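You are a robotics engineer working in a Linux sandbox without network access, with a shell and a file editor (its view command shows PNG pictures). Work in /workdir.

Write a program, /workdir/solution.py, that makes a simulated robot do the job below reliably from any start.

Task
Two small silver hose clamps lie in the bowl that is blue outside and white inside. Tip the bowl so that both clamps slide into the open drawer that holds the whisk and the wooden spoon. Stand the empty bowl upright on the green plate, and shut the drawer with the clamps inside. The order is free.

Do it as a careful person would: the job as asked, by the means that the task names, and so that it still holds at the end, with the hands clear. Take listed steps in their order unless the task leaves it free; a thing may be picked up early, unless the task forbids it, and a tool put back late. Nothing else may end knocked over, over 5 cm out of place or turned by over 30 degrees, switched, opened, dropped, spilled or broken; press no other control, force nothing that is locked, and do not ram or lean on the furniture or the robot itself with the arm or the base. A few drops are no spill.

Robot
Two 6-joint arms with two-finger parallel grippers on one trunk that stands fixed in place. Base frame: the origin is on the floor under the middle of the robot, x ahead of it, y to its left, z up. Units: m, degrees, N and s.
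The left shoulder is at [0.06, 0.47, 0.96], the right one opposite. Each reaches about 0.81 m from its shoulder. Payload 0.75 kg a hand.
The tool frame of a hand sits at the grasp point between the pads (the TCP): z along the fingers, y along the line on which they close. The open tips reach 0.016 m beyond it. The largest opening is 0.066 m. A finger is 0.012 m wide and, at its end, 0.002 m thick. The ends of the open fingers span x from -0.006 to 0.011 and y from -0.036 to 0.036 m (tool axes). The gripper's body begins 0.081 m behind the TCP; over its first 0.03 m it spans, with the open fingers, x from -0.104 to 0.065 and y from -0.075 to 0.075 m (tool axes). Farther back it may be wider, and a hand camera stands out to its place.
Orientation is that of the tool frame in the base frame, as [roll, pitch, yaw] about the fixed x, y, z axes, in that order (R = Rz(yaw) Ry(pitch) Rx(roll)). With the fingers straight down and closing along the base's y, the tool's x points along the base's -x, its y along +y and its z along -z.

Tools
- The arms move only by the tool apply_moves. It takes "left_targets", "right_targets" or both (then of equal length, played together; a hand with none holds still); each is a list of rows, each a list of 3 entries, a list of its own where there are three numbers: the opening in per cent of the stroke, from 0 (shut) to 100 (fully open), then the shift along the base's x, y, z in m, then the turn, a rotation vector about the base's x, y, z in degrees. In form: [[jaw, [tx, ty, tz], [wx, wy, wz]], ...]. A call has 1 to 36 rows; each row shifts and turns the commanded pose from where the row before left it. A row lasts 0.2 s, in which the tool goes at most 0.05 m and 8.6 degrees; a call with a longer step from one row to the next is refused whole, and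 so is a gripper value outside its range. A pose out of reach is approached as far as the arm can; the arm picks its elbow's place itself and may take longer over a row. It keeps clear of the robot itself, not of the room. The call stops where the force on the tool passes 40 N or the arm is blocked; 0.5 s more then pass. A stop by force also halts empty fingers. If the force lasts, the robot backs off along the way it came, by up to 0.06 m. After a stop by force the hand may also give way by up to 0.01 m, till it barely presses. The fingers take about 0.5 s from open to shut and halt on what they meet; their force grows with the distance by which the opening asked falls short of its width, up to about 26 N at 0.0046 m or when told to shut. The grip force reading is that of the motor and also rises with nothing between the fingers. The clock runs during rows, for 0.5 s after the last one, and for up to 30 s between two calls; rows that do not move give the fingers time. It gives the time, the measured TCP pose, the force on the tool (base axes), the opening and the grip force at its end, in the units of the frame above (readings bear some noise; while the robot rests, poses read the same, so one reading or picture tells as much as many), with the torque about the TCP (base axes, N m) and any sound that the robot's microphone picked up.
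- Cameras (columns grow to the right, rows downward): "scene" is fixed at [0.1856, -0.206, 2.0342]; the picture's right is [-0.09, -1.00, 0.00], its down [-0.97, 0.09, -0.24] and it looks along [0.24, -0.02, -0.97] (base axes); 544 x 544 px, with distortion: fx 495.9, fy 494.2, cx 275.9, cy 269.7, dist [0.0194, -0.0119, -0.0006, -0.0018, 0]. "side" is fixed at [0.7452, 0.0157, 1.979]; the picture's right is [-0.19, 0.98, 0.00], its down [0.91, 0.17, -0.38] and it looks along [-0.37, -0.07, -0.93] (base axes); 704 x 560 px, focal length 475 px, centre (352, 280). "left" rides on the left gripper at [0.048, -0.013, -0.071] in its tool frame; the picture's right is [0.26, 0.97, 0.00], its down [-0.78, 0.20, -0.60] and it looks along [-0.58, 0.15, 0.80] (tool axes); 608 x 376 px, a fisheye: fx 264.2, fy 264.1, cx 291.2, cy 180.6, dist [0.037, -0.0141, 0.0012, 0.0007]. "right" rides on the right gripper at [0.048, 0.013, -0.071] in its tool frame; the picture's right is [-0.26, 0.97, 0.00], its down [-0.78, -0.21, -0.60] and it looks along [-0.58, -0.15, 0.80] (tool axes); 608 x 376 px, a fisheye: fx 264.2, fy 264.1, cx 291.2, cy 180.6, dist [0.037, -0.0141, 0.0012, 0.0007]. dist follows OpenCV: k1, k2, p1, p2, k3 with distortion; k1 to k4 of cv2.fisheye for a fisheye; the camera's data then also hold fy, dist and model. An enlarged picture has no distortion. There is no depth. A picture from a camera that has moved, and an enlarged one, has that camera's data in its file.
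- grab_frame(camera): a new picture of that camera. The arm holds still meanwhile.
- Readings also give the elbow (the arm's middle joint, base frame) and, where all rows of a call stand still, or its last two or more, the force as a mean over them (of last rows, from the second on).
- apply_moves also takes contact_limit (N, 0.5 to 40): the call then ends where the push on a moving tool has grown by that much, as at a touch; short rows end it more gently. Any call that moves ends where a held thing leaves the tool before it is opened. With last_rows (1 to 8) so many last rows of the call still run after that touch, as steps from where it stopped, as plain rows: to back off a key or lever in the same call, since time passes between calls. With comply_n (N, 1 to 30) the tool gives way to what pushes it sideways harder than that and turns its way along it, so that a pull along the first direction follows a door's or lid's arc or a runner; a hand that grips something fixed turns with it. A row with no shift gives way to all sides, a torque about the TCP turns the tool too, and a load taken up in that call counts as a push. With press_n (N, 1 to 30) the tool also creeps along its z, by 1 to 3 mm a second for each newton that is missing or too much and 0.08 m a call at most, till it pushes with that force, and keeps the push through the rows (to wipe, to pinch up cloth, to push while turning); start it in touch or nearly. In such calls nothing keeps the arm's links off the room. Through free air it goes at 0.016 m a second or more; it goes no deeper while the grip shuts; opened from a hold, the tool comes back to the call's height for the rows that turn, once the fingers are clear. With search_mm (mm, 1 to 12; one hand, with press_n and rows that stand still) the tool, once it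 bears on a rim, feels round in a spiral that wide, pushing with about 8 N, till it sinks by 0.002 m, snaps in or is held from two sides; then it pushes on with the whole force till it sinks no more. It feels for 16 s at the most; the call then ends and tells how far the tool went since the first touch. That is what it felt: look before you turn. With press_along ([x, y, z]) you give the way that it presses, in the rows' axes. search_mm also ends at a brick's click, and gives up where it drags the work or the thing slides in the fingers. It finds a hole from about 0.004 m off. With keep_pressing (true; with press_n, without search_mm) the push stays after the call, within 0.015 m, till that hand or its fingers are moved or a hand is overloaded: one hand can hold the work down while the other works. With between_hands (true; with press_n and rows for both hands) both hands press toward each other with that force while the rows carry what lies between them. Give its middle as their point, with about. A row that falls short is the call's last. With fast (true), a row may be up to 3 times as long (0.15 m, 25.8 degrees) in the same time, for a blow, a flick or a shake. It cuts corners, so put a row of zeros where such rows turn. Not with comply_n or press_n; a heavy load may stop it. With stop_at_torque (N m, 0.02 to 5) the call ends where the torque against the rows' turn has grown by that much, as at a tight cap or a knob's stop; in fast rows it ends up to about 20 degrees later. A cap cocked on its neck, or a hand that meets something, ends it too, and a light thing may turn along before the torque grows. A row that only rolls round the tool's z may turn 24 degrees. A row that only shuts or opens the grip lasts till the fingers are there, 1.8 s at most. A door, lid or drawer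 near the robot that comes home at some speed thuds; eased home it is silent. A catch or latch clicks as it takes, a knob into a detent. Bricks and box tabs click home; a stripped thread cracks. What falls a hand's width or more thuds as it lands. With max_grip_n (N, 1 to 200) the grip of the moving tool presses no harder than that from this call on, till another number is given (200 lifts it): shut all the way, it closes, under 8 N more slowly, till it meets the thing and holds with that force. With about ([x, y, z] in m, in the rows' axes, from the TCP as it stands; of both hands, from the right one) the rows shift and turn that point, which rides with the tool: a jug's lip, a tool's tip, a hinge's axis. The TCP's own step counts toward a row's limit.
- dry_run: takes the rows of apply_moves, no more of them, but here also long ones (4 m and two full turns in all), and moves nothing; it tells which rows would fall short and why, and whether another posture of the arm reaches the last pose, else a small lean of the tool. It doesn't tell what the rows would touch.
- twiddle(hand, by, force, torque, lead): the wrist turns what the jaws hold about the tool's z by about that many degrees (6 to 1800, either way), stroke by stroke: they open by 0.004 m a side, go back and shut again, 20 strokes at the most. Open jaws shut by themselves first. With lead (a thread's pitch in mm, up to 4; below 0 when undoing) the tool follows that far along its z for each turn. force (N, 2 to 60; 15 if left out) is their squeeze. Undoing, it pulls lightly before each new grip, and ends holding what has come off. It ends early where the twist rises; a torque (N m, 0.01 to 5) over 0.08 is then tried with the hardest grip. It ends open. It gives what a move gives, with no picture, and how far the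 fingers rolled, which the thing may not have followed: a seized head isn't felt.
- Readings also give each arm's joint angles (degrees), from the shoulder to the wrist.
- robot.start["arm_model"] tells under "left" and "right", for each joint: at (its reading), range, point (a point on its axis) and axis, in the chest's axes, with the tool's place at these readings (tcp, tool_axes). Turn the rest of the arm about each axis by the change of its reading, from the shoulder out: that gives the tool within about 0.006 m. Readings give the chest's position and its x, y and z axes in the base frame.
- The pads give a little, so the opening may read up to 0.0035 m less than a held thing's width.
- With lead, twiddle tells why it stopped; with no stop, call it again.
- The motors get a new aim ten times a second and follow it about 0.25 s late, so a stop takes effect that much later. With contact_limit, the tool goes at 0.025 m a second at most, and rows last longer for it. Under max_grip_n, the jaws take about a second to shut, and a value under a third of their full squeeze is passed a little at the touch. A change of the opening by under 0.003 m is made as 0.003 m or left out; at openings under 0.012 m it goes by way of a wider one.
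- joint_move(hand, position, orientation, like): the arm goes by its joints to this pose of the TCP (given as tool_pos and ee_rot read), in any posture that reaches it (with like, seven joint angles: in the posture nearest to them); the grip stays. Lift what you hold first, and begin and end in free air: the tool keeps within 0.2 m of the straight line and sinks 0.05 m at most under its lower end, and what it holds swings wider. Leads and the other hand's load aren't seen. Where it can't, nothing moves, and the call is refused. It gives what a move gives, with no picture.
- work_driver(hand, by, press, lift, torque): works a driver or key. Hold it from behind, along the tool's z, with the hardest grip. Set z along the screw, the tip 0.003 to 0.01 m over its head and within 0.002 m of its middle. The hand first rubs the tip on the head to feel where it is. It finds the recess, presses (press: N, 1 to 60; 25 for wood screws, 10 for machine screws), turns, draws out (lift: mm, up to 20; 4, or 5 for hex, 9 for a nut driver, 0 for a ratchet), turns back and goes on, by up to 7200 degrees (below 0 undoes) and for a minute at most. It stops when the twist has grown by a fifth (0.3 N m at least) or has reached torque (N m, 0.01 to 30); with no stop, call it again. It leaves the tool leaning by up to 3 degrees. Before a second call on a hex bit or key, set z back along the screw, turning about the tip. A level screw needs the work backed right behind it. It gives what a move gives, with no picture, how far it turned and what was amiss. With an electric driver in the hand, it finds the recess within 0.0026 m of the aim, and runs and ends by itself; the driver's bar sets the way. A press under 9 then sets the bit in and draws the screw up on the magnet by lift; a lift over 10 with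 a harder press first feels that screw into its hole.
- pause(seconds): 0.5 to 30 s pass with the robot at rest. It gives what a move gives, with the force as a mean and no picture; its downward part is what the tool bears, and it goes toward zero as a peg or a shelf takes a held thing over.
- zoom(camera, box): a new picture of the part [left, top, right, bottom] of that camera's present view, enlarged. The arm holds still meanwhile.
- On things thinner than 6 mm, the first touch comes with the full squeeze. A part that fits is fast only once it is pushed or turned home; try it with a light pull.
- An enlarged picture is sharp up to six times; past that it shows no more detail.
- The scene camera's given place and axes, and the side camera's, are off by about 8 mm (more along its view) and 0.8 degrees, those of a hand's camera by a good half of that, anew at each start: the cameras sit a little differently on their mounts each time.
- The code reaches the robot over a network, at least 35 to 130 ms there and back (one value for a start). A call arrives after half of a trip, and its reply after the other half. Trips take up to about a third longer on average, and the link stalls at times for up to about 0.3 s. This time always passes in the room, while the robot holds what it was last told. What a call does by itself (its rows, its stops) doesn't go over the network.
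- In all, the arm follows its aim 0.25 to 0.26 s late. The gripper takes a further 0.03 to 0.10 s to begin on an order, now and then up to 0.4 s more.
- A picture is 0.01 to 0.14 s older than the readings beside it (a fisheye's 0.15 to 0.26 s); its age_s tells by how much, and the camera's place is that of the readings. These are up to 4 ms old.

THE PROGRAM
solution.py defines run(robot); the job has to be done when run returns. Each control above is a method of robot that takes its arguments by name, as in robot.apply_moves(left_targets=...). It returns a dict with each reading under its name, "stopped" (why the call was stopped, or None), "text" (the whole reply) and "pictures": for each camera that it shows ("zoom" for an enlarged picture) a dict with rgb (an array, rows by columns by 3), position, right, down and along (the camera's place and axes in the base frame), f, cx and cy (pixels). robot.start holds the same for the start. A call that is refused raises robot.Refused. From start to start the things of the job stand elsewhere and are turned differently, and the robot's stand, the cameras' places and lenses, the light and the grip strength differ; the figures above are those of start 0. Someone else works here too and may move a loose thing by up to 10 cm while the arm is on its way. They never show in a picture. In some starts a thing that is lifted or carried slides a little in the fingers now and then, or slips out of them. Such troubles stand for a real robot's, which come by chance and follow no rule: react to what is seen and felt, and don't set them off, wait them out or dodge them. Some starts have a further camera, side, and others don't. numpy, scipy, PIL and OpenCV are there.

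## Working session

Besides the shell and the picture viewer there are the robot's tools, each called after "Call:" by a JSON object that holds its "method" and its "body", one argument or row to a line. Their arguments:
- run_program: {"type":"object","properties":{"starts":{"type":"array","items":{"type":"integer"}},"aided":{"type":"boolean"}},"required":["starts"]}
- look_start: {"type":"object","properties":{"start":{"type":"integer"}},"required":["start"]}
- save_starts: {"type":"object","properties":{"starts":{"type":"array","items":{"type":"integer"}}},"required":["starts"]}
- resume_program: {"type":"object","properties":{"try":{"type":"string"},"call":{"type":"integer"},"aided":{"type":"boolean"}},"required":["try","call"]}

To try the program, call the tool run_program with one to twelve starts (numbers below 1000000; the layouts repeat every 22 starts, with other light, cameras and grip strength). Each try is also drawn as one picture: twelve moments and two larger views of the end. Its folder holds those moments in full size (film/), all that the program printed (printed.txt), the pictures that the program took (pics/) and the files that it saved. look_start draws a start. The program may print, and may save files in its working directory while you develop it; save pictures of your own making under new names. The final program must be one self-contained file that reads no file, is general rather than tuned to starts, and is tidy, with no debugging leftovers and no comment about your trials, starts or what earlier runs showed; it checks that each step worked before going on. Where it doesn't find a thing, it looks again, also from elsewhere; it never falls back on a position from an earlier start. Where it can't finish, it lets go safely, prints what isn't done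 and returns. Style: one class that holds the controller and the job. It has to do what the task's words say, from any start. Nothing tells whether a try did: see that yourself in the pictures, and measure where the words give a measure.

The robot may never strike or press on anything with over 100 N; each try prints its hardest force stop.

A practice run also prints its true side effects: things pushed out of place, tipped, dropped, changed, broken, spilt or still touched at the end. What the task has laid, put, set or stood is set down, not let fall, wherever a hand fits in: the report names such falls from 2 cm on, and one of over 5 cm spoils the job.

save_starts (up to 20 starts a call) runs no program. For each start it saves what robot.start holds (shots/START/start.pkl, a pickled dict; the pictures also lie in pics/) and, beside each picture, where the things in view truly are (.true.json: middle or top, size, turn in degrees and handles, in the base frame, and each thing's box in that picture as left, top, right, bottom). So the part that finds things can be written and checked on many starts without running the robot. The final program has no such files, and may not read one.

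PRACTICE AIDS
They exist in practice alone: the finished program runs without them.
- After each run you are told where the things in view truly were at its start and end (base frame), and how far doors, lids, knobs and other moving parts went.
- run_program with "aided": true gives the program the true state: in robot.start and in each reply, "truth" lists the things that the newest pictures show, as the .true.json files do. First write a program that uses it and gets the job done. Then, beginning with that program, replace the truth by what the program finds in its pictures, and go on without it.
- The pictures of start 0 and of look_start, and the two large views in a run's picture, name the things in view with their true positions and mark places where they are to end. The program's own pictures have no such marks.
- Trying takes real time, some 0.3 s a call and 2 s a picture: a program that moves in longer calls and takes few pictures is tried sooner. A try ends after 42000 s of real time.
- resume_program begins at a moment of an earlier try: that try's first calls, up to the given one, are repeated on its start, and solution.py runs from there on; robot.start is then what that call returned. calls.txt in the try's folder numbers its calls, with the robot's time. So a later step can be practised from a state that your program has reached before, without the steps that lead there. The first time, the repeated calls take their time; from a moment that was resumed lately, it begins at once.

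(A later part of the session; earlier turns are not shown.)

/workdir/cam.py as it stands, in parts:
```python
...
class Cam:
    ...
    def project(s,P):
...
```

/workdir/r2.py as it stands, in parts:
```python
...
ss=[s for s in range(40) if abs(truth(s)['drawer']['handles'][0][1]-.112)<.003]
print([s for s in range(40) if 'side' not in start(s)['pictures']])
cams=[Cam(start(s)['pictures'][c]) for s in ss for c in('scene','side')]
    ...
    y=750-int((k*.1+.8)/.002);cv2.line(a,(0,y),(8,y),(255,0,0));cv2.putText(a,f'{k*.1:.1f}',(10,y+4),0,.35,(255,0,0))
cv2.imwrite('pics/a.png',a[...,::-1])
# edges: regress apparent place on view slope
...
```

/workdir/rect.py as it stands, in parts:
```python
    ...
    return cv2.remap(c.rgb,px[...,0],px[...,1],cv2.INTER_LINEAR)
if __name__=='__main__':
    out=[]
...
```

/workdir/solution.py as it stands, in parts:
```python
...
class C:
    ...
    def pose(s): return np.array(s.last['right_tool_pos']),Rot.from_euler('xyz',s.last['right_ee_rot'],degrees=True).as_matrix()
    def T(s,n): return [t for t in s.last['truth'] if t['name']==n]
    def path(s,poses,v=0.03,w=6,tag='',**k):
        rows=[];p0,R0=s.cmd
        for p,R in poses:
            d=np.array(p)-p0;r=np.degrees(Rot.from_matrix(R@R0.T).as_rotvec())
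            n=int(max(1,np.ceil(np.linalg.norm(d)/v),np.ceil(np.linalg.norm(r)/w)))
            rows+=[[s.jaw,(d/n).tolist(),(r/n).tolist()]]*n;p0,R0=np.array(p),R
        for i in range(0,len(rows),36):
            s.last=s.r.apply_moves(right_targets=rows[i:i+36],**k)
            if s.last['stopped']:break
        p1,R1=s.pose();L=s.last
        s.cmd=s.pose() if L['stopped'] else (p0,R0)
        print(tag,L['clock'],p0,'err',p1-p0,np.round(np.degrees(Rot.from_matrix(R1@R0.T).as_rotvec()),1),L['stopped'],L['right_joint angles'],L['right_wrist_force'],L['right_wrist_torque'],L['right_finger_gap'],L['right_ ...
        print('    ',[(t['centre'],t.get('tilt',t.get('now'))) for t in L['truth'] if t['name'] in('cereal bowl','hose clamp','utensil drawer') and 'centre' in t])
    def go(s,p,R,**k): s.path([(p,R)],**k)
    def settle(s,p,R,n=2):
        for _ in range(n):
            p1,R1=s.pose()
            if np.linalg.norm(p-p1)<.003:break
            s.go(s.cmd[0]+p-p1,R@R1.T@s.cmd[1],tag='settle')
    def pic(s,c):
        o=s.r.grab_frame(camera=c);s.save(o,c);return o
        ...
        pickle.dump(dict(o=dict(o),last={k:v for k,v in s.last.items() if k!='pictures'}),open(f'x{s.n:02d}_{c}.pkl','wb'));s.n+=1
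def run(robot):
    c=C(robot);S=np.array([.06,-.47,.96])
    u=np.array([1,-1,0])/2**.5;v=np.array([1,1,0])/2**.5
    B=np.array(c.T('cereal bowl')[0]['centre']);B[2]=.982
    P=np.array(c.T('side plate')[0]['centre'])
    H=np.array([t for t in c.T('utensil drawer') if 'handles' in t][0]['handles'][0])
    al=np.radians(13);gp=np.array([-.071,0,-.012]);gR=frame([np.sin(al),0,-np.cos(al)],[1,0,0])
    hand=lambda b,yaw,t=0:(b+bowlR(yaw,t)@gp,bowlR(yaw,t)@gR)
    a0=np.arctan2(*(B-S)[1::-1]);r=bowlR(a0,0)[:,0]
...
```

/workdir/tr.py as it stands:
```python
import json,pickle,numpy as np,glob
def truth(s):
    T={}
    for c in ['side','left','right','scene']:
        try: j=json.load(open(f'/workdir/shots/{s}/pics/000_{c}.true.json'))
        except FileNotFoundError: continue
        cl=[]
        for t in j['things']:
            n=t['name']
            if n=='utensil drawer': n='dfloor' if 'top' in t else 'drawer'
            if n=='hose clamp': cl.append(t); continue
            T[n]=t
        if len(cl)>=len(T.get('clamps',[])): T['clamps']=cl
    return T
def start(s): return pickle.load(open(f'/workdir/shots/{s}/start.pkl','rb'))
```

```bash
cd /workdir; cut -c1-420 runs/004_start0/printed.txt | head -40; ls runs/004_start0/*.pkl | xargs -n1 basename | tr '\n' ' '
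```

```text
look 3.2 [ 0.513 -0.344  1.07 ] err [-0.005 -0.001 -0.003] [-0.8  0.6  0.4] None [15.7, 12.6, 0.0, 73.1, -0.5, 82.1, 89.8] [-17.4, -4.7, -8.1] [-0.07, 0.45, 0.01] 0.066 0.0 []
     [([0.658, -0.304, 0.948], 0), ([0.655, -0.306, 0.928], 0), ([0.648, -0.314, 0.928], 0), ([0.521, -0.057, 0.727], 0.38)]
pre 4.4 [ 0.578 -0.326  1.025] err [-0.004 -0.001 -0.004] [-0.6  0.4 -0. ] None [15.7, 27.5, 0.0, 59.1, -0.5, 81.0, 90.1] [-22.4, -6.7, -8.4] [0.1, -0.07, 0.04] 0.066 0.0 []
     [([0.658, -0.304, 0.948], 0), ([0.655, -0.306, 0.928], 0), ([0.648, -0.314, 0.928], 0), ([0.521, -0.057, 0.727], 0.38)]
down 5.8 [ 0.59  -0.323  0.97 ] err [-0.002 -0.001  0.003] [-0.5 -0.2  0.1] None [15.7, 30.4, 0.0, 63.6, -0.5, 72.9, 90.1] [3.5, 2.5, 6.8] [-0.07, 0.41, 0.02] 0.066 0.1 []
     [([0.658, -0.304, 0.948], 0), ([0.655, -0.306, 0.928], 0), ([0.648, -0.314, 0.928], 0), ([0.521, -0.057, 0.727], 0.38)]
settle 6.5 [ 0.591 -0.322  0.967] err [-0.003 -0.001  0.   ] [-0.8 -0.   0.1] None [15.6, 31.0, 0.0, 63.7, -0.3, 72.6, 90.1] [-10.9, -2.2, -1.1] [-0.07, -0.24, 0.05] 0.066 0.1 []
     [([0.658, -0.304, 0.948], 0), ([0.655, -0.306, 0.928], 0), ([0.648, -0.314, 0.928], 0), ([0.521, -0.057, 0.727], 0.38)]
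settle 7.3 [ 0.592 -0.322  0.97 ] err [-0.004 -0.001 -0.005] [-1.2  0.4 -0. ] None [15.6, 31.2, 0.0, 63.7, -0.2, 72.7, 90.1] [-15.5, -4.3, -2.7] [-0.07, -0.15, -0.06] 0.066 0.0 []
     [([0.658, -0.304, 0.948], 0), ([0.655, -0.306, 0.928], 0), ([0.648, -0.314, 0.928], 0), ([0.521, -0.057, 0.727], 0.38)]
shut 8.5 [ 0.592 -0.322  0.97 ] err [-0.004 -0.001 -0.004] [-0.7  0.4  0.5] None [15.5, 31.2, 0.0, 63.5, 0.3, 72.6, 89.5] [-14.1, -3.2, -0.2] [-0.17, -0.13, 0.14] 0.0109 26.1 []
     [([0.656, -0.305, 0.948], 0), ([0.654, -0.307, 0.928], 0), ([0.646, -0.314, 0.928], 0), ([0.521, -0.057, 0.727], 0.38)]
lift 10.4 [ 0.59  -0.323  1.03 ] err [-0.003 -0.003 -0.009] [-1.   1.3 -0. ] None [15.5, 31.6, 0.0, 52.2, -0.5, 84.7, 89.9] [-23.8, -7.5, -11.2] [0.11, 0.07, 0.01] 0.0091 25.7 []
     [([0.651, -0.311, 0.989], 13), ([0.645, -0.314, 0.97], 13), ([0.637, -0.321, 0.972], 13), ([0.521, -0.057, 0.727], 0.38)]
turn 22.7 [ 0.47  -0.16   1.027] err [ 0.002 -0.001 -0.026] [-1.4  3.4 -0.6] None [36.9, 35.6, 0.0, 48.4, 0.1, 97.7, -65.4] [28.4, 21.5, 4.7] [-0.15, 0.17, -0.02] 0.0091 26.1 []
     [([0.415, -0.173, 0.96], 22), ([0.408, -0.172, 0.935], 22), ([0.415, -0.165, 0.939], 22), ([0.521, -0.057, 0.727], 0.38)]
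over 25.5 [ 0.617 -0.04   0.95 ] err [-0.004 -0.005 -0.017] [-1.   3.1  0.3] None [43.3, 53.0, 0.0, 40.0, -26.8, 50.7, -49.7] [-23.9, -23.8, -4.9] [-0.21, 0.35, -0.16] 0.0091 25.7 []
     [([0.603, -0.048, 0.861], 67), ([0.613, -0.041, 0.838], 67), ([0.614, -0.032, 0.844], 67), ([0.521, -0.057, 0.727], 0.38)]
tilt70 26.7 [ 0.595 -0.045  0.933] err [ 0.01  -0.004 -0.052] [-5.  11.8 -0.7] stopped in row 3 (right hand): the force on the tool passed its limit at 40 N (the readings are from after the stop); the commanded pose is now the measured one [44.2, 53.3, 0.0, 49.8, -34.8, 43.5, -40.6] [-17.3, -16.9, -4.0] [0.15, -0.24, 0.15] 0.0091 26.0 ['stops so far: 1, the hardest at 40 N', 'stopped in row 3 (right hand): the force 
     [([0.595, -0.054, 0.809], 68), ([0.606, -0.048, 0.786], 68), ([0.607, -0.039, 0.792], 68), ([0.521, -0.057, 0.727], 0.38)]
tilt80 27.9 [ 0.572 -0.05   0.942] err [ 0.025 -0.006 -0.092] [-7.7 20.6 -2. ] stopped in row 3 (right hand): the force on the tool passed its limit at 40 N (the readings are from after the stop); the commanded pose is now the measured one [44.8, 53.3, 0.0, 56.3, -42.0, 39.2, -32.2] [-18.0, -17.2, -2.4] [0.22, -0.22, 0.27] 0.0088 25.8 ['stops so far: 2, the hardest at 40 N', 'stopped in row 3 (right hand): the force 
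     [([0.588, -0.063, 0.779], 68), ([0.599, -0.058, 0.755], 68), ([0.6, -0.049, 0.761], 68), ([0.521, -0.057, 0.727], 0.38)]
tilt90 30.3 [ 0.547 -0.056  0.946] err [ 0.006  0.001 -0.021] [-1.4  1.6  0.4] None [50.6, 39.7, 0.0, 86.2, -112.1, 39.6, 38.0] [15.2, 16.7, -12.9] [0.06, 0.47, 0.25] 0.0088 25.9 ['stops so far: 2, the hardest at 40 N']
     [([0.578, -0.052, 0.857], 96), ([0.52, -0.103, 0.717], 90), ([0.513, -0.094, 0.717], 90), ([0.521, -0.057, 0.727], 0.38)]
tilt100 31.5 [ 0.522 -0.061  0.946] err [ 0.007  0.001 -0.014] [-1.3  1.3  0.2] None [52.9, 39.8, 0.0, 93.2, -125.9, 52.1, 52.4] [11.8, 14.0, -10.5] [-0.06, 0.55, 0.17] 0.0088 25.7 ['stops so far: 2, the hardest at 40 N']
     [([0.566, -0.055, 0.87], 106), ([0.52, -0.102, 0.717], 90), ([0.513, -0.094, 0.716], 90), ([0.521, -0.057, 0.727], 0.38)]
tilt110 32.7 [ 0.498 -0.067  0.951] err [ 0.008  0.    -0.001] [-0.7  0.5  0.4] None [54.8, 39.8, 0.0, 98.4, -133.6, 65.5, 60.3] [7.2, 9.1, -4.6] [-0.15, 0.59, 0.13] 0.0088 25.8 ['stops so far: 2, the hardest at 40 N']
     [([0.553, -0.058, 0.897], 117), ([0.52, -0.102, 0.717], 90), ([0.513, -0.094, 0.716], 90), ([0.521, -0.057, 0.727], 0.38)]
tilt120 33.9 [ 0.475 -0.072  0.962] err [0.009 0.001 0.014] [ 0.3 -0.5  0.4] None [56.2, 40.3, 0.0, 101.0, -138.4, 78.5, 64.4] [2.3, 2.8, 3.1] [-0.21, 0.61, 0.03] 0.0088 25.7 ['stops so far: 2, the hardest at 40 N']
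     [([0.54, -0.06, 0.932], 128), ([0.52, -0.102, 0.717], 90), ([0.513, -0.094, 0.716], 90), ([0.521, -0.057, 0.727], 0.38)]
tilt130 35.1 [ 0.453 -0.077  0.97 ] err [0.009 0.001 0.015] [ 0.  -0.6  0.6] None [56.9, 43.2, 0.0, 101.8, -142.4, 90.6, 66.7] [3.8, 4.1, 1.9] [-0.21, 0.65, 0.0] 0.0088 26.4 ['stops so far: 2, the hardest at 40 N']
     [([0.525, -0.063, 0.951], 138), ([0.52, -0.102, 0.717], 90), ([0.513, -0.094, 0.716], 90), ([0.521, -0.057, 0.727], 0.38)]
back 39.7 [ 0.547 -0.312  1.024] err [ 0.044  0.248 -0.086] [-27.7 -39.   87.4] stopped in row 20 (right hand): the force on the tool passed its limit at 40 N (the readings are from after the stop); the commanded pose is now the measured one [42.4, 51.8, 0.0, 37.3, -19.4, 63.1, -56.1] [-25.8, -22.9, -7.1] [0.04, 0.06, 0.03] 0.0086 26.1 ['stops so far: 3, the hardest at 40 N', 'stopped in row 20 (right hand): the forc
     [([0.567, -0.073, 0.871], 56), ([0.52, -0.102, 0.717], 90), ([0.513, -0.094, 0.716], 90), ([0.521, -0.057, 0.727], 0.38)]
overplate 40.8 [ 0.385 -0.528  1.036] err [ 0.197  0.452 -0.151] [  57.1   -2.6 -142.1] stopped in row 3 (right hand): the force on the tool passed its limit at 48 N (the readings are from after the stop); the commanded pose is now the measured one [41.9, 51.4, 0.0, 46.6, -18.8, 57.9, -59.7] [-15.3, -12.8, -7.1] [0.33, -0.25, 0.08] 0.0088 25.8 ['stops so far: 4, the hardest at 48 N', 'stopped in row 3 (right hand): t
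     [([0.554, -0.09, 0.821], 52), ([0.52, -0.102, 0.717], 90), ([0.513, -0.094, 0.716], 90), ([0.521, -0.057, 0.727], 0.38)]
low 42.0 [ 0.385 -0.528  0.996] err [ 0.187  0.44  -0.138] [  51.7   -3.7 -139.1] stopped in row 3 (right hand): the force on the tool passed its limit at 40 N (the readings are from after the stop); the commanded pose is now the measured one [41.2, 50.9, 0.0, 52.1, -17.7, 55.8, -64.2] [-15.5, -13.8, -4.8] [0.34, -0.27, 0.13] 0.0088 26.1 ['stops so far: 5, the hardest at 48 N', 'stopped in row 3 (right hand): the for
     [([0.543, -0.108, 0.795], 49), ([0.521, -0.057, 0.727], 0.38)]
set 54.1 [ 0.385 -0.528  0.988] err [ 0.1    0.293 -0.06 ] [ 32.5   3.4 -80.8] stopped in row 19 (right hand): the force on the tool passed its limit at 40 N (the readings are from after the stop); the commanded pose is now the measured one [28.1, 16.0, 0.0, 96.8, 2.7, 47.1, -148.7] [-11.0, -7.1, -1.7] [-0.39, 0.31, 0.06] 0.0242 25.9 ['stops so far: 6, the hardest at 48 N', 'stopped in row 19 (right hand): the force 
     [([0.482, -0.208, 0.849], 94), ([0.52, -0.057, 0.727], 0.3805)]
x00_right.pkl x01_right.pkl x02_right.pkl x03_right.pkl x04_right.pkl x05_scene.pkl x06_right.pkl x07_scene.pkl x08_right.pkl x09_scene.pkl x10_right.pkl x11_right.pkl x12_right.pkl x13_right.pkl x14_right.pkl x15_right.pkl x16_right.pkl x17_scene.pkl x18_side.pkl x19_right.pkl x20_right.pkl x21_scene.pkl x22_right.pkl x23_right.pkl x24_right.pkl x25_scene.pkl 
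```

```bash
cd /workdir; cat > mont.py <<'E'
import sys,pickle,glob,numpy as np,cv2
def load(f):
    d=pickle.load(open(f,'rb'));return list(d['o']['pictures'].values())[0],d
def sheet(ims,cols,w,out='pics/a.png',labels=None):
    t=[]
    for i,a in enumerate(ims):
        a=cv2.resize(np.ascontiguousarray(a),(w,int(a.shape[0]*w/a.shape[1])),interpolation=cv2.INTER_AREA)
        if labels: cv2.putText(a,str(labels[i]),(4,14),0,.45,(255,0,0),1)
        t.append(a)
    rows=[]
    for i in range(0,len(t),cols):
        r=t[i:i+cols];h=max(a.shape[0] for a in r);R=np.zeros((h,w*cols,3),np.uint8)
        for j,a in enumerate(r):R[:a.shape[0],j*w:(j+1)*w]=a
        rows.append(R)
    cv2.imwrite(out,np.vstack(rows)[...,::-1])
if __name__=='__main__':
    r=sys.argv[1];ims=[];L=[]
    for n in sys.argv[4:]:
        f=glob.glob(f'{r}/x{int(n):02d}_*.pkl')[0];ims.append(load(f)[0]['rgb']);L.append(n)
    sheet(ims,int(sys.argv[2]),int(sys.argv[3]),labels=L)
E
python3 mont.py runs/004_start0 3 500 0 1 2 3 4 6 8 12 16
```

```text
(no output)
```

View /workdir/pics/a.png

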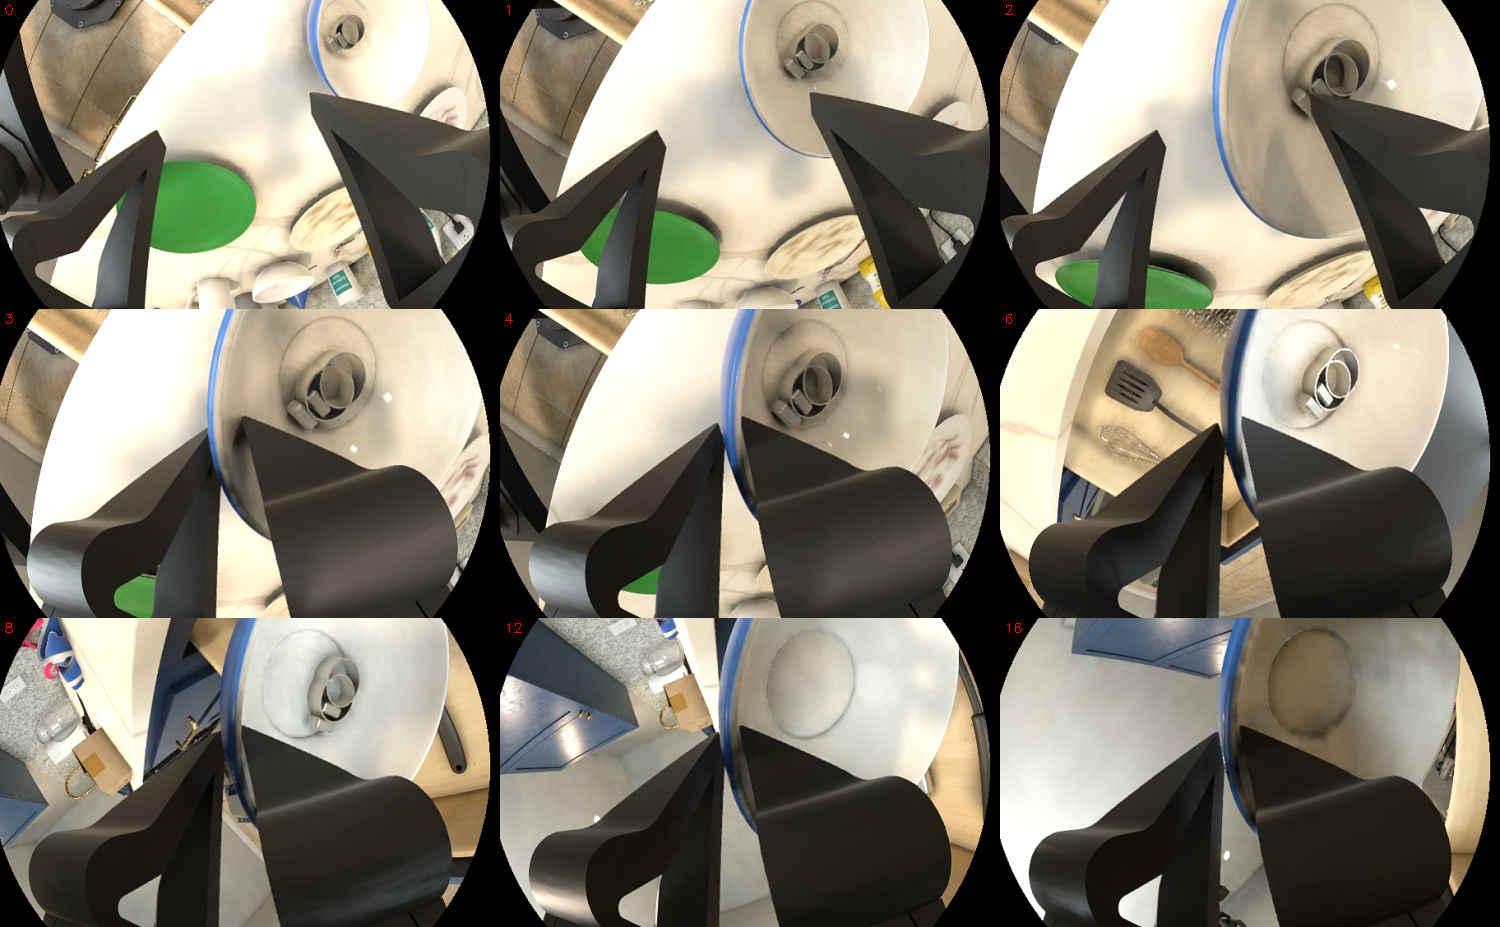

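```bash
cd /workdir; cat > plan2.py <<'E'
import numpy as np
from scipy.spatial.transform import Rotation as Rot
np.set_printoptions(precision=3,suppress=True,linewidth=170)
Z=np.array([0,0,1.])
def unit(v): v=np.asarray(v,float);return v/np.linalg.norm(v)
def rv(v): return Rot.from_rotvec(v).as_matrix()
def frame(z,y):
    z=unit(z);y=unit(np.array(y,float)-z*(np.dot(y,z)));return np.c_[np.cross(y,z),y,z]
def bowlR(yaw,tilt): return rv([0,0,yaw])@rv([0,tilt,0])
S=np.array([.06,-.47,.96]);L1=.3058;L2=.3
def ik(p,R):
    W=p-.2*R[:,2];d=W-S;D=np.linalg.norm(d);h=unit(d*[1,1,0]);side=np.cross(Z,h)
    el=np.arcsin(d[2]/D)+np.arccos(min(1,(L1**2+D*D-L2**2)/(2*L1*D)))
    E=S+L1*(h*np.cos(el)+Z*np.sin(el));f=unit(W-E);z=R[:,2];a=unit(np.cross(f,z))
    q4=np.arctan2(np.cross(side,a)@f,side@a);q5=np.arccos(f@z);q6=np.arctan2(np.cross(a,R[:,1])@z,a@R[:,1])
    return D,np.degrees([np.pi/2-el,q4,q5,q6]),E,W
BODY=np.array([[x,y,z] for x in(-.104,-.05,0,.065) for y in(-.075,0,.075) for z in(-.081,-.111) if not(x<-.06 and y)]+[[-.104,y,z] for y in(-.025,.025) for z in(-.081,-.14)])
def boxd(P,lo,hi): return np.linalg.norm(np.maximum(0,np.maximum(lo-P,P-hi)),axis=1)
def clear(p,R,K,f,bowl=None,push=False):
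    D,q,E,W=ik(p,R)
    P=np.vstack([p+BODY@R.T,[W,W+.06*R[:,2]],[W+(E-W)*k for k in(.2,.4,.6)]]);r=np.r_[np.zeros(len(BODY)),.05,.05,.04,.035,.035]
    if bowl is not None: P=np.vstack([P,bowl]);r=np.r_[r,np.zeros(len(bowl))]
    O,A=K;Q=(P-O)@A
    B={'top':([0,-9,-.04],[9,9,0]),'cab':([.022,-9,-9],[9,9,0]),'front':([f,-.242,-.25],[f+.02,.242,-.084]),'handle':([f-.042,-.085,-.175],[f,.085,-.157]),'wr':([f,-.213,-.23],[0,-.195,-.105]),'wl':([f,.195,-.23],[0,.213,-.105]),'in':([f,-.2,-.23],[0,.2,-.148])}
    o={k:(boxd(Q,*map(np.array,b))-r).min() for k,b in B.items()}
    o['base']=(boxd(P,np.array([-.2,-.6,.78]),np.array([.2,.6,.835]))-r).min()
    k=min(o,key=o.get);return D,q,o[k],k
u=unit([1,-1,0]);v=unit([1,1,0])
def kitchen(H): return np.array([H[0],H[1],.914])+u*(.562-.169),np.c_[u,v,Z]
al=np.radians(23);gp=np.array([-.071,0,-.012]);gR=frame([np.sin(al),0,-np.cos(al)],[1,0,0])
hand=lambda b,yaw,t=0:(b+bowlR(yaw,t)@gp,bowlR(yaw,t)@gR)
BW=np.array([[r*np.cos(a),r*np.sin(a),z] for r,z in((.075,0),(.068,-.026),(.052,-.048),(.034,-.068)) for a in np.arange(12)*np.pi/6])
def wrist(h): return h[0]-.2*h[1][:,2]
def pourpath(B,K,f,lu,lv,dl,lz,reach=.53):
    O,A=K;D=O+A@[f+lu,lv,0];a0=np.arctan2(*(B-S)[1::-1]);aD=np.arctan2(*(D-S)[1::-1]);a1=aD+np.radians(180-dl)
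    out=[]
    for th in np.arange(50,126,5):
        D[2]=lz(th);t=np.radians(th);c=D-bowlR(a1,t)@[.075,0,0];W=wrist(hand(c,a1,t))-S
        ex=np.linalg.norm(W[:2])-np.sqrt(reach**2-W[2]**2)
        if ex>0:c=c-unit(W*[1,1,0])*ex
        out.append((c,a1,t))
    W0=wrist(hand(B+Z*.055,a0));W1=wrist(hand(*out[0]));sw=[]
    for k in np.linspace(0,1,26)[:-1]:
        yw=a0+(a1-a0)*k;t=out[0][2]*k**3;W=W0+(W1-W0)*[k,k,k**3];sw.append((W-wrist(hand(np.zeros(3),yw,t)),yw,t))
    return sw,out
if __name__=='__main__':
  for off in((0,0),(0,-.0707),(.035,-.035),(0,-.212)):
    H=np.array([.351,.112])+off;K=kitchen(H);f=.022-.38;B=np.array([.658+off[0],-.304+off[1],.982])
    print('==',off)
    for lu,lv,dl in((.21,0,28),(.21,.03,25),(.23,.04,25)):
        sw,out=pourpath(B,K,f,lu,lv,dl,lambda th:np.interp(th,[50,80,100,125],[.87,.81,.81,.87]))
        res=[clear(*hand(*b),K,f,b[0]+BW@bowlR(*b[1:]).T) for b in sw+out];Q=np.array([r[1] for r in res])
        print(lu,lv,dl,'D',round(max(r[0] for r in res),3),Q.min(0).round(),Q.max(0).round(),'swing',min((round(r[2],3),r[3]) for r in res[:25]),[(int(r[2]*1000),r[3]) for r in res[25::3]])
        if off==(0,0) and dl==28:
            for b in (sw+out)[::3]: print('   ',round(np.degrees(b[2])),(b[0]+bowlR(*b[1:])@[.075,0,0]-K[0])@K[1])
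    for v0 in(-.07,-.12):
     for roll in(1,-1):
      res=[]
      for k in np.linspace(0,1,9):
        uu=f-.04+(.022-f+.04)*k;tip=K[0]+K[1]@[uu,v0,-.125]
        pit=np.radians(15+50*k)
        for b in np.radians(np.arange(0,60,2)):
            z=(u*np.sin(pit)-Z*np.cos(pit))*np.cos(b)+v*np.sin(b);R=frame(z,roll*v);p=tip-.016*z
            if ik(p,R)[0]<.52:break
        res.append(clear(p,R,K,max(f,uu))+(round(np.degrees(b)),))
      Q=np.array([r[1] for r in res]);print('push',v0,roll,Q.min(0).round(),Q.max(0).round(),[(int(r[2]*1000),r[3],r[4]) for r in res[::2]])
E
python3 plan2.py | sed 's/np.float64//g'
```

```text
== (0, 0)
0.21 0 28 D 0.533 [  33. -133.   33.  -58.] [48. 18. 88. 90.] swing ((0.052), 'top') [(64, 'top'), (61, 'top'), (44, 'in'), (44, 'in'), (68, 'in'), (84, 'front')]
    0 [ 0.155 -0.012  0.123]
    0 [0.053 0.025 0.123]
    1 [-0.053  0.029  0.12 ]
    2 [-0.149  0.001  0.111]
    6 [-0.22  -0.052  0.096]
    11 [-0.256 -0.116  0.072]
    19 [-0.252 -0.171  0.039]
    30 [-0.215 -0.193  0.001]
    44 [-0.169 -0.16  -0.035]
    60 [-0.151 -0.084 -0.064]
    75 [-0.148 -0.009 -0.094]
    90 [-0.148  0.    -0.104]
    105 [-0.148  0.    -0.092]
    120 [-0.148  0.    -0.056]
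0.21 0.03 25 D 0.533 [  33. -137.   30.  -61.] [50. 18. 88. 90.] swing ((0.053), 'top') [(67, 'top'), (63, 'top'), (44, 'in'), (44, 'in'), (68, 'in'), (89, 'front')]
0.23 0.04 25 D 0.533 [  34. -137.   30.  -61.] [52. 18. 89. 90.] swing ((0.052), 'top') [(52, 'top'), (46, 'top'), (44, 'in'), (44, 'in'), (68, 'in'), (78, 'top')]
push -0.07 1 [ 57. -78.  47. 126.] [ 68. -36.  65. 139.] [(0, 'base', 28), (21, 'base', 20), (50, 'front', 14), (60, 'front', 10), (18, 'top', 10)]
push -0.07 -1 [ 57. -78.  47. -54.] [ 68. -36.  65. -41.] [(0, 'base', 28), (29, 'base', 20), (51, 'front', 14), (66, 'front', 10), (25, 'top', 10)]
push -0.12 1 [ 56. -72.  59. 123.] [ 66. -23.  75. 130.] [(10, 'base', 14), (7, 'base', 6), (65, 'base', 0), (74, 'front', 0), (24, 'top', 0)]
push -0.12 -1 [ 56. -72.  59. -57.] [ 66. -23.  75. -50.] [(12, 'base', 14), (16, 'base', 6), (66, 'base', 0), (79, 'front', 0), (38, 'top', 0)]
== (0, -0.0707)
0.21 0 28 D 0.53 [  31. -132.   31.  -58.] [44. 18. 88. 90.] swing ((0.052), 'top') [(65, 'top'), (61, 'top'), (44, 'in'), (44, 'in'), (68, 'in'), (78, 'front')]
0.21 0.03 25 D 0.53 [  31. -137.   29.  -61.] [46. 18. 88. 90.] swing ((0.052), 'top') [(71, 'top'), (65, 'top'), (44, 'in'), (44, 'in'), (68, 'in'), (81, 'front')]
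0.23 0.04 25 D 0.53 [  31. -137.   29.  -61.] [48. 18. 88. 90.] swing ((0.052), 'top') [(57, 'top'), (47, 'top'), (44, 'in'), (44, 'in'), (68, 'in'), (81, 'top')]
push -0.07 1 [ 55. -75.  62. 119.] [ 66. -19.  71. 128.] [(19, 'base', 8), (45, 'base', 2), (69, 'front', 0), (74, 'front', 0), (24, 'top', 0)]
push -0.07 -1 [ 55. -75.  62. -61.] [ 66. -19.  71. -52.] [(16, 'base', 8), (55, 'base', 2), (70, 'front', 0), (79, 'front', 0), (38, 'top', 0)]
push -0.12 1 [ 49. -80.  65. 123.] [ 60. -15.  67. 137.] [(30, 'base', 0), (15, 'base', 0), (65, 'base', 0), (74, 'front', 0), (24, 'top', 0)]
push -0.12 -1 [ 49. -80.  65. -57.] [ 60. -15.  67. -43.] [(20, 'base', 0), (22, 'base', 0), (66, 'base', 0), (79, 'front', 0), (38, 'top', 0)]
== (0.035, -0.035)
0.21 0 28 D 0.556 [  37. -133.   33.  -58.] [49. 17. 90. 90.] swing ((0.052), 'top') [(72, 'top'), (66, 'top'), (44, 'in'), (44, 'in'), (68, 'in'), (78, 'front')]
0.21 0.03 25 D 0.556 [  37. -137.   30.  -61.] [51. 18. 90. 90.] swing ((0.053), 'top') [(77, 'top'), (69, 'in'), (44, 'in'), (44, 'in'), (68, 'in'), (82, 'front')]
0.23 0.04 25 D 0.556 [  37. -137.   30.  -61.] [52. 18. 90. 90.] swing ((0.052), 'top') [(64, 'top'), (53, 'top'), (44, 'in'), (44, 'in'), (68, 'in'), (80, 'top')]
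push -0.07 1 [ 56. -84.  49. 121.] [ 67. -30.  63. 131.] [(2, 'base', 22), (43, 'front', 14), (56, 'front', 10), (63, 'front', 8), (16, 'top', 12)]
push -0.07 -1 [ 56. -84.  49. -59.] [ 67. -30.  63. -49.] [(7, 'base', 22), (43, 'front', 14), (57, 'front', 10), (68, 'front', 8), (22, 'top', 12)]
push -0.12 1 [ 55. -75.  62. 119.] [ 66. -19.  71. 128.] [(19, 'base', 8), (45, 'base', 2), (69, 'front', 0), (74, 'front', 0), (24, 'top', 0)]
push -0.12 -1 [ 55. -75.  62. -61.] [ 66. -19.  71. -52.] [(16, 'base', 8), (55, 'base', 2), (70, 'front', 0), (79, 'front', 0), (38, 'top', 0)]
== (0, -0.212)
0.21 0 28 D 0.53 [  27. -128.   30.  -58.] [40. 18. 87. 90.] swing ((0.051), 'top') [(49, 'top'), (52, 'top'), (44, 'in'), (44, 'in'), (68, 'in'), (74, 'front')]
0.21 0.03 25 D 0.53 [  29. -134.   27.  -61.] [42. 18. 87. 90.] swing ((0.052), 'top') [(61, 'top'), (54, 'top'), (44, 'in'), (44, 'in'), (68, 'in'), (74, 'front')]
0.23 0.04 25 D 0.53 [  30. -135.   28.  -61.] [43. 18. 88. 90.] swing ((0.051), 'top') [(48, 'top'), (34, 'top'), (44, 'in'), (44, 'in'), (68, 'in'), (75, 'front')]
push -0.07 1 [ 39. -93.  53. 118.] [ 57. -18.  57. 141.] [(30, 'base', 0), (47, 'base', 0), (69, 'front', 0), (74, 'front', 0), (24, 'top', 0)]
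push -0.07 -1 [ 39. -93.  53. -62.] [ 57. -18.  57. -39.] [(20, 'base', 0), (57, 'base', 0), (70, 'front', 0), (79, 'front', 0), (38, 'top', 0)]
push -0.12 1 [  32. -100.   49.  122.] [ 53. -19.  56. 149.] [(30, 'base', 0), (15, 'base', 0), (65, 'base', 0), (74, 'front', 0), (24, 'top', 0)]
push -0.12 -1 [  32. -100.   49.  -58.] [ 53. -19.  56. -31.] [(20, 'base', 0), (22, 'base', 0), (66, 'base', 0), (79, 'front', 0), (38, 'top', 0)]
```

```bash
cd /workdir; cat > r3.py <<'E'
from tr import *;from cam import *
rows=[]
for s in range(40):
  for c in('scene','side'):
    C=Cam(start(s)['pictures'][c])
    X,Y=np.meshgrid(np.arange(.1,.3,.001),np.arange(.15,.36,.003));P=np.stack([X,Y,X*0+.833],-1);px=C.project(P).astype(np.float32)
    im=cv2.remap(C.rgb,px[...,0],px[...,1],1).astype(float);ok=(im.sum(2)>0).mean()
    if ok<.8:continue
    pr=np.median(im[...,0]-im[...,2],0);g=pr[4:]-pr[:-4];e=.1+(g.argmax()+2)*.001
    rows.append((e,(e-C.pos[0])/(C.pos[2]-.833)))
r=np.array(rows);r=r[np.argsort(r[:,1])]
for i in range(0,len(r),8):print(np.median(r[i:i+8],0).round(3))
C=Cam(start(0)['pictures']['side'])
print(C.onz([[405,135],[217,100],[176,215],[612,283],[604,155]],.833))
E
python3 r3.py
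```

```text
[ 0.232 -1.05 ]
[ 0.218 -0.805]
[ 0.2   -0.499]
[ 0.198 -0.434]
[ 0.198 -0.368]
[ 0.19  -0.291]
[ 0.19  -0.204]
[ 0.188 -0.133]
[ 0.184 -0.035]
[0.178 0.079]
[[-0.20316274 -0.00314181  0.833     ]
 [-0.2272714  -0.59254935  0.833     ]
 [ 0.18477422 -0.58531491  0.833     ]
 [ 0.16735103  0.59463937  0.833     ]
 [-0.23991532  0.57874547  0.833     ]]
```

```bash
cd /workdir; cp solution.py exp1.py; python3 - <<'E'
src=open('exp1.py').read()
head=src[:src.index('def run(robot):')]
p=open('plan2.py').read()
mid=p[p.index('def unit'):p.index("if __name__")]
head=head.replace("if s.last['stopped']:break","if s.last['stopped']:break").replace("    def go(s,p,R,**k)","        if L['stopped'] and not k.get('contact_limit'): raise Halt()\n    def go(s,p,R,**k)")
head=head.replace("L['right_joint angles'],L['right_wrist_force'],L['right_wrist_torque']","np.round(L['right_joint angles']).astype(int)[[0,1,3,4,5,6]],L['right_wrist_force']")
body='''
class Halt(Exception):pass
def run(robot):
    try: job(robot)
    except Halt: print('halt')
def job(robot):
    c=C(robot)
    def getB():
        B=np.array(c.T('cereal bowl')[0]['centre']);B[2]=.982;return B
    B=getB();P=np.array(c.T('side plate')[0]['centre'])
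    H=np.array([t for t in c.T('utensil drawer') if 'handles' in t][0]['handles'][0]);K=kitchen(H);f=.022-.38
    c.go([.22,-.66,1.15],frame(-Z,[0,1,0]),tag='aside');c.pic('scene')
    a0=np.arctan2(*(B-S)[1::-1]);r=bowlR(a0,0)[:,0]
    c.go(*hand(B+Z*.1-r*.07,a0),tag='look');c.pic('right');c.pic('scene')
    for i in range(3):
        B=getB();a0=np.arctan2(*(B-S)[1::-1]);r=bowlR(a0,0)[:,0]
        c.go(*hand(B+Z*.055-r*.02,a0),tag='pre');c.pic('right')
        if np.linalg.norm(getB()-B)<.005:break
        print('BOWL MOVED',getB()-B)
    c.go(*hand(B,a0),v=.015,tag='down');c.settle(*hand(B,a0),n=1);c.pic('right')
    c.jaw=0;c.go(*c.cmd,tag='shut');h0=c.pose()[0][2];c.pic('right')
    c.go(*hand(B+Z*.06,a0),v=.012,tag='lift');c.pic('right')
    sw,out=pourpath(B,K,f,.21,.02,27,lambda th:np.interp(th,[50,80,100,125],[.87,.815,.815,.87]))
    c.path([hand(*b) for b in sw+out[:1]],w=7,tag='swing');c.pic('right')
    c.path([hand(*b) for b in out[1:7]],w=5.1,tag='t80');c.pic('right')
    for i in(8,10,12):
        c.path([hand(*b) for b in out[i-1:i+1]],w=2.6,tag=f't{50+5*i}')
    c.pic('right');c.pic('scene')
    c.path([hand(*b) for b in out[11::-1]],w=7,tag='back');c.pic('right');c.pic('scene')
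    for i in range(3):
        P=np.array(c.T('side plate')[0]['centre']) if i else P
        aP=np.arctan2(*(P-S)[1::-1]);Q=P.copy();Q[2]=.982+.008
        if i==0:
            sw,_=pourpath(Q,K,f,.21,.02,27,lambda th:np.interp(th,[50,80,100,125],[.87,.815,.815,.87]))
            c.path([hand(*b) for b in sw[::-1]],w=7,tag='overplate')
        else: c.go(*hand(Q+Z*.055,aP),tag='overplate')
        c.pic('right');c.pic('scene')
        P2=min((np.array(t['centre']) for t in c.T('side plate')),key=lambda x:np.linalg.norm(x-P))
        if np.linalg.norm(P2-P)<.005:break
        print('PLATE MOVED',P2-P)
    c.go(*hand(Q+Z*.02,aP),v=.01,tag='low');c.pic('right')
    for dz in(.01,0,-.008,-.014): c.go(*hand(Q+Z*dz,aP),v=.004,tag='set')
    c.jaw=55;c.go(*c.cmd,tag='open');c.pic('right')
    c.go(*hand(Q+Z*.06-bowlR(aP,0)[:,0]*.02,aP),v=.015,tag='up');c.jaw=100;c.go(*hand(Q+Z*.09-bowlR(aP,0)[:,0]*.04,aP),tag='up');c.pic('right');c.pic('scene')
    def push(uu,dz=0):
        k=np.clip((uu-f)/(-.03-f),0,1);tip=K[0]+K[1]@[uu,-.11,-.122+dz];pit=np.radians(12+56*k)
        for b in np.radians(np.arange(0,60,1)):
            z=(u*np.sin(pit)-Z*np.cos(pit))*np.cos(b)+v*np.sin(b);R=frame(z,-v);p=tip-.016*z
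            if ik(p,R)[0]<.53:break
        return p,R
    c.go(*push(f-.035,.2),tag='p0');c.pic('right');c.pic('scene')
    c.go(*push(f-.035,.08),tag='p0');c.pic('right')
    c.jaw=0;c.go(*push(f-.035),v=.02,tag='p1');c.pic('right')
    c.path([push(x) for x in np.arange(f-.02,f+.04,.01)],tag='push')
    c.path([push(x) for x in np.arange(f+.05,-.15,.015)],tag='push');c.pic('right');c.pic('scene')
    c.path([push(x) for x in np.arange(-.14,-.03,.015)],tag='push');c.pic('right')
    for x in np.arange(-.01,.075,.015):
        c.go(*push(x),v=.005,tag='home');p,R=c.pose();print('  tip',(p+.016*R[:,2]-K[0])@K[1])
    c.pic('right')
    c.jaw=100;c.go(*push(-.04),v=.02,tag='off');c.pic('right')
    c.go(*push(-.12,.05),v=.02,tag='off');c.pic('right')
    c.go(*push(-.2,.25),tag='off');c.pic('right');c.pic('scene')
'''
open('solution.py','w').write(head+mid+body)
E
```

```text
(no output)
```

Call:
{"method": "run_program", "body": {
  "starts": [0],
  "aided": true
}}

```text
start 0: the program ran to its end; ended at 77 s after 70 calls; force stops 0; side effects: none; picture: runs/005_start0/film.png
truly, at the start (base frame, m): cereal bowl middle [0.658, -0.304, 0.948], turned -135.0 degrees; utensil drawer top [0.55, -0.086, 0.701], turned -135.0 degrees; hose clamp middle [0.655, -0.306, 0.928], turned -135.0 degrees; hose clamp middle [0.648, -0.314, 0.928], turned -135.0 degrees; side plate middle [0.455, -0.54, 0.924], turned -21.0 degrees; utensil drawer middle [0.521, -0.057, 0.727], slid to 0.38 (shut 0.0, open 0.42)
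truly, at the end (base frame, m): cereal bowl middle [0.463, -0.597, 0.957], turned 169.0 degrees; utensil drawer top [0.55, -0.086, 0.701], turned -135.0 degrees; hose clamp middle [0.501, -0.033, 0.707], turned 137.0 degrees; hose clamp middle [0.493, -0.026, 0.707], turned 137.0 degrees; side plate middle [0.468, -0.558, 0.924], turned -44.0 degrees; utensil drawer middle [0.521, -0.057, 0.727], slid to 0.38 (shut 0.0, open 0.42)
truly, parts that move: utensil drawer slides from 0 (shut) to 420 (open) mm: 380 at the start, 380 to 380 on the way, 380 at the end; towel drawer slides from 0 (shut) to 420 (open) mm: 0 at the start, 0 to 0 on the way, 0 at the end
27 -0.342  0.071]
home 66.5 [ 0.544 -0.237  0.798] err [-0.063 -0.262  0.2  ] [-32.7  65.3  51.3] None [ 10  -1 112 -41  52 171] [-13.9, 2.2, -0.6] 0.0 19.1 []
     [([0.465, -0.579, 0.954], 0), ([0.501, -0.033, 0.707], 180), ([0.493, -0.026, 0.707], 180), ([0.521, -0.057, 0.727], 0.38), ([0.619, -0.81, 0.948], 0)]
  tip [ 0.141 -0.34   0.072]
home 67.7 [ 0.555 -0.247  0.798] err [-0.062 -0.262  0.2  ] [-32.7  65.3  51.3] None [  8   1 109 -40  51 169] [-14.1, 3.3, -1.4] 0.0 19.0 []
     [([0.466, -0.586, 0.954], 0), ([0.501, -0.033, 0.707], 180), ([0.493, -0.026, 0.707], 180), ([0.521, -0.057, 0.727], 0.38), ([0.619, -0.81, 0.948], 0)]
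  tip [ 0.157 -0.339  0.072]
home 69.0 [ 0.565 -0.258  0.798] err [-0.062 -0.262  0.201] [-32.7  65.2  51.4] None [  6   3 107 -40  50 166] [-13.9, 3.1, -0.9] 0.0 19.6 []
     [([0.466, -0.59, 0.954], 0), ([0.501, -0.033, 0.707], 180), ([0.493, -0.026, 0.707], 180), ([0.521, -0.057, 0.727], 0.38), ([0.619, -0.81, 0.948], 0)]
  tip [ 0.171 -0.339  0.072]
home 70.4 [ 0.576 -0.269  0.798] err [-0.063 -0.262  0.201] [-32.7  65.2  51.4] None [  4   4 105 -39  49 164] [-13.4, 2.3, -1.0] 0.0 19.4 []
     [([0.467, -0.594, 0.954], 0), ([0.501, -0.033, 0.707], 180), ([0.493, -0.026, 0.707], 180), ([0.521, -0.057, 0.727], 0.38), ([0.619, -0.81, 0.948], 0)]
  tip [ 0.186 -0.34   0.072]
home 71.5 [ 0.587 -0.279  0.798] err [-0.063 -0.263  0.201] [-32.6  65.3  51.2] None [  3   6 103 -38  49 162] [-14.1, 3.3, -0.5] 0.0 18.9 []
     [([0.465, -0.594, 0.954], 0), ([0.501, -0.033, 0.707], 180), ([0.493, -0.026, 0.707], 180), ([0.521, -0.057, 0.727], 0.38), ([0.619, -0.81, 0.948], 0)]
  tip [ 0.202 -0.341  0.072]
off 73.3 [ 0.512 -0.205  0.798] err [-0.057 -0.265  0.193] [-31.4  65.2  52.9] None [ 16  -3 115 -40  56 175] [16.4, 1.6, -1.6] 0.0658 0.0 []
     [([0.463, -0.597, 0.957], 4), ([0.501, -0.033, 0.707], 180), ([0.493, -0.026, 0.707], 180), ([0.521, -0.057, 0.727], 0.38), ([0.619, -0.81, 0.948], 0)]
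off 74.9 [ 0.457 -0.15   0.852] err [-0.058 -0.268  0.19 ] [-21.5  55.8  67.1] None [ 22  -9 107 -23  75 166] [1.8, -1.2, -8.6] 0.0658 0.0 []
     [([0.463, -0.597, 0.957], 4), ([0.501, -0.033, 0.707], 180), ([0.493, -0.026, 0.707], 180), ([0.521, -0.057, 0.727], 0.38)]
off 77.2 [ 0.4   -0.099  1.054] err [-0.058 -0.268  0.201] [-27.6  26.4  79.8] None [ 23 -11  64  -4 110 152] [-9.9, -4.2, -16.5] 0.0658 0.1 []
     [([0.463, -0.597, 0.957], 4), ([0.501, -0.033, 0.707], 180), ([0.493, -0.026, 0.707], 180), ([0.521, -0.057, 0.727], 0.38)]
```

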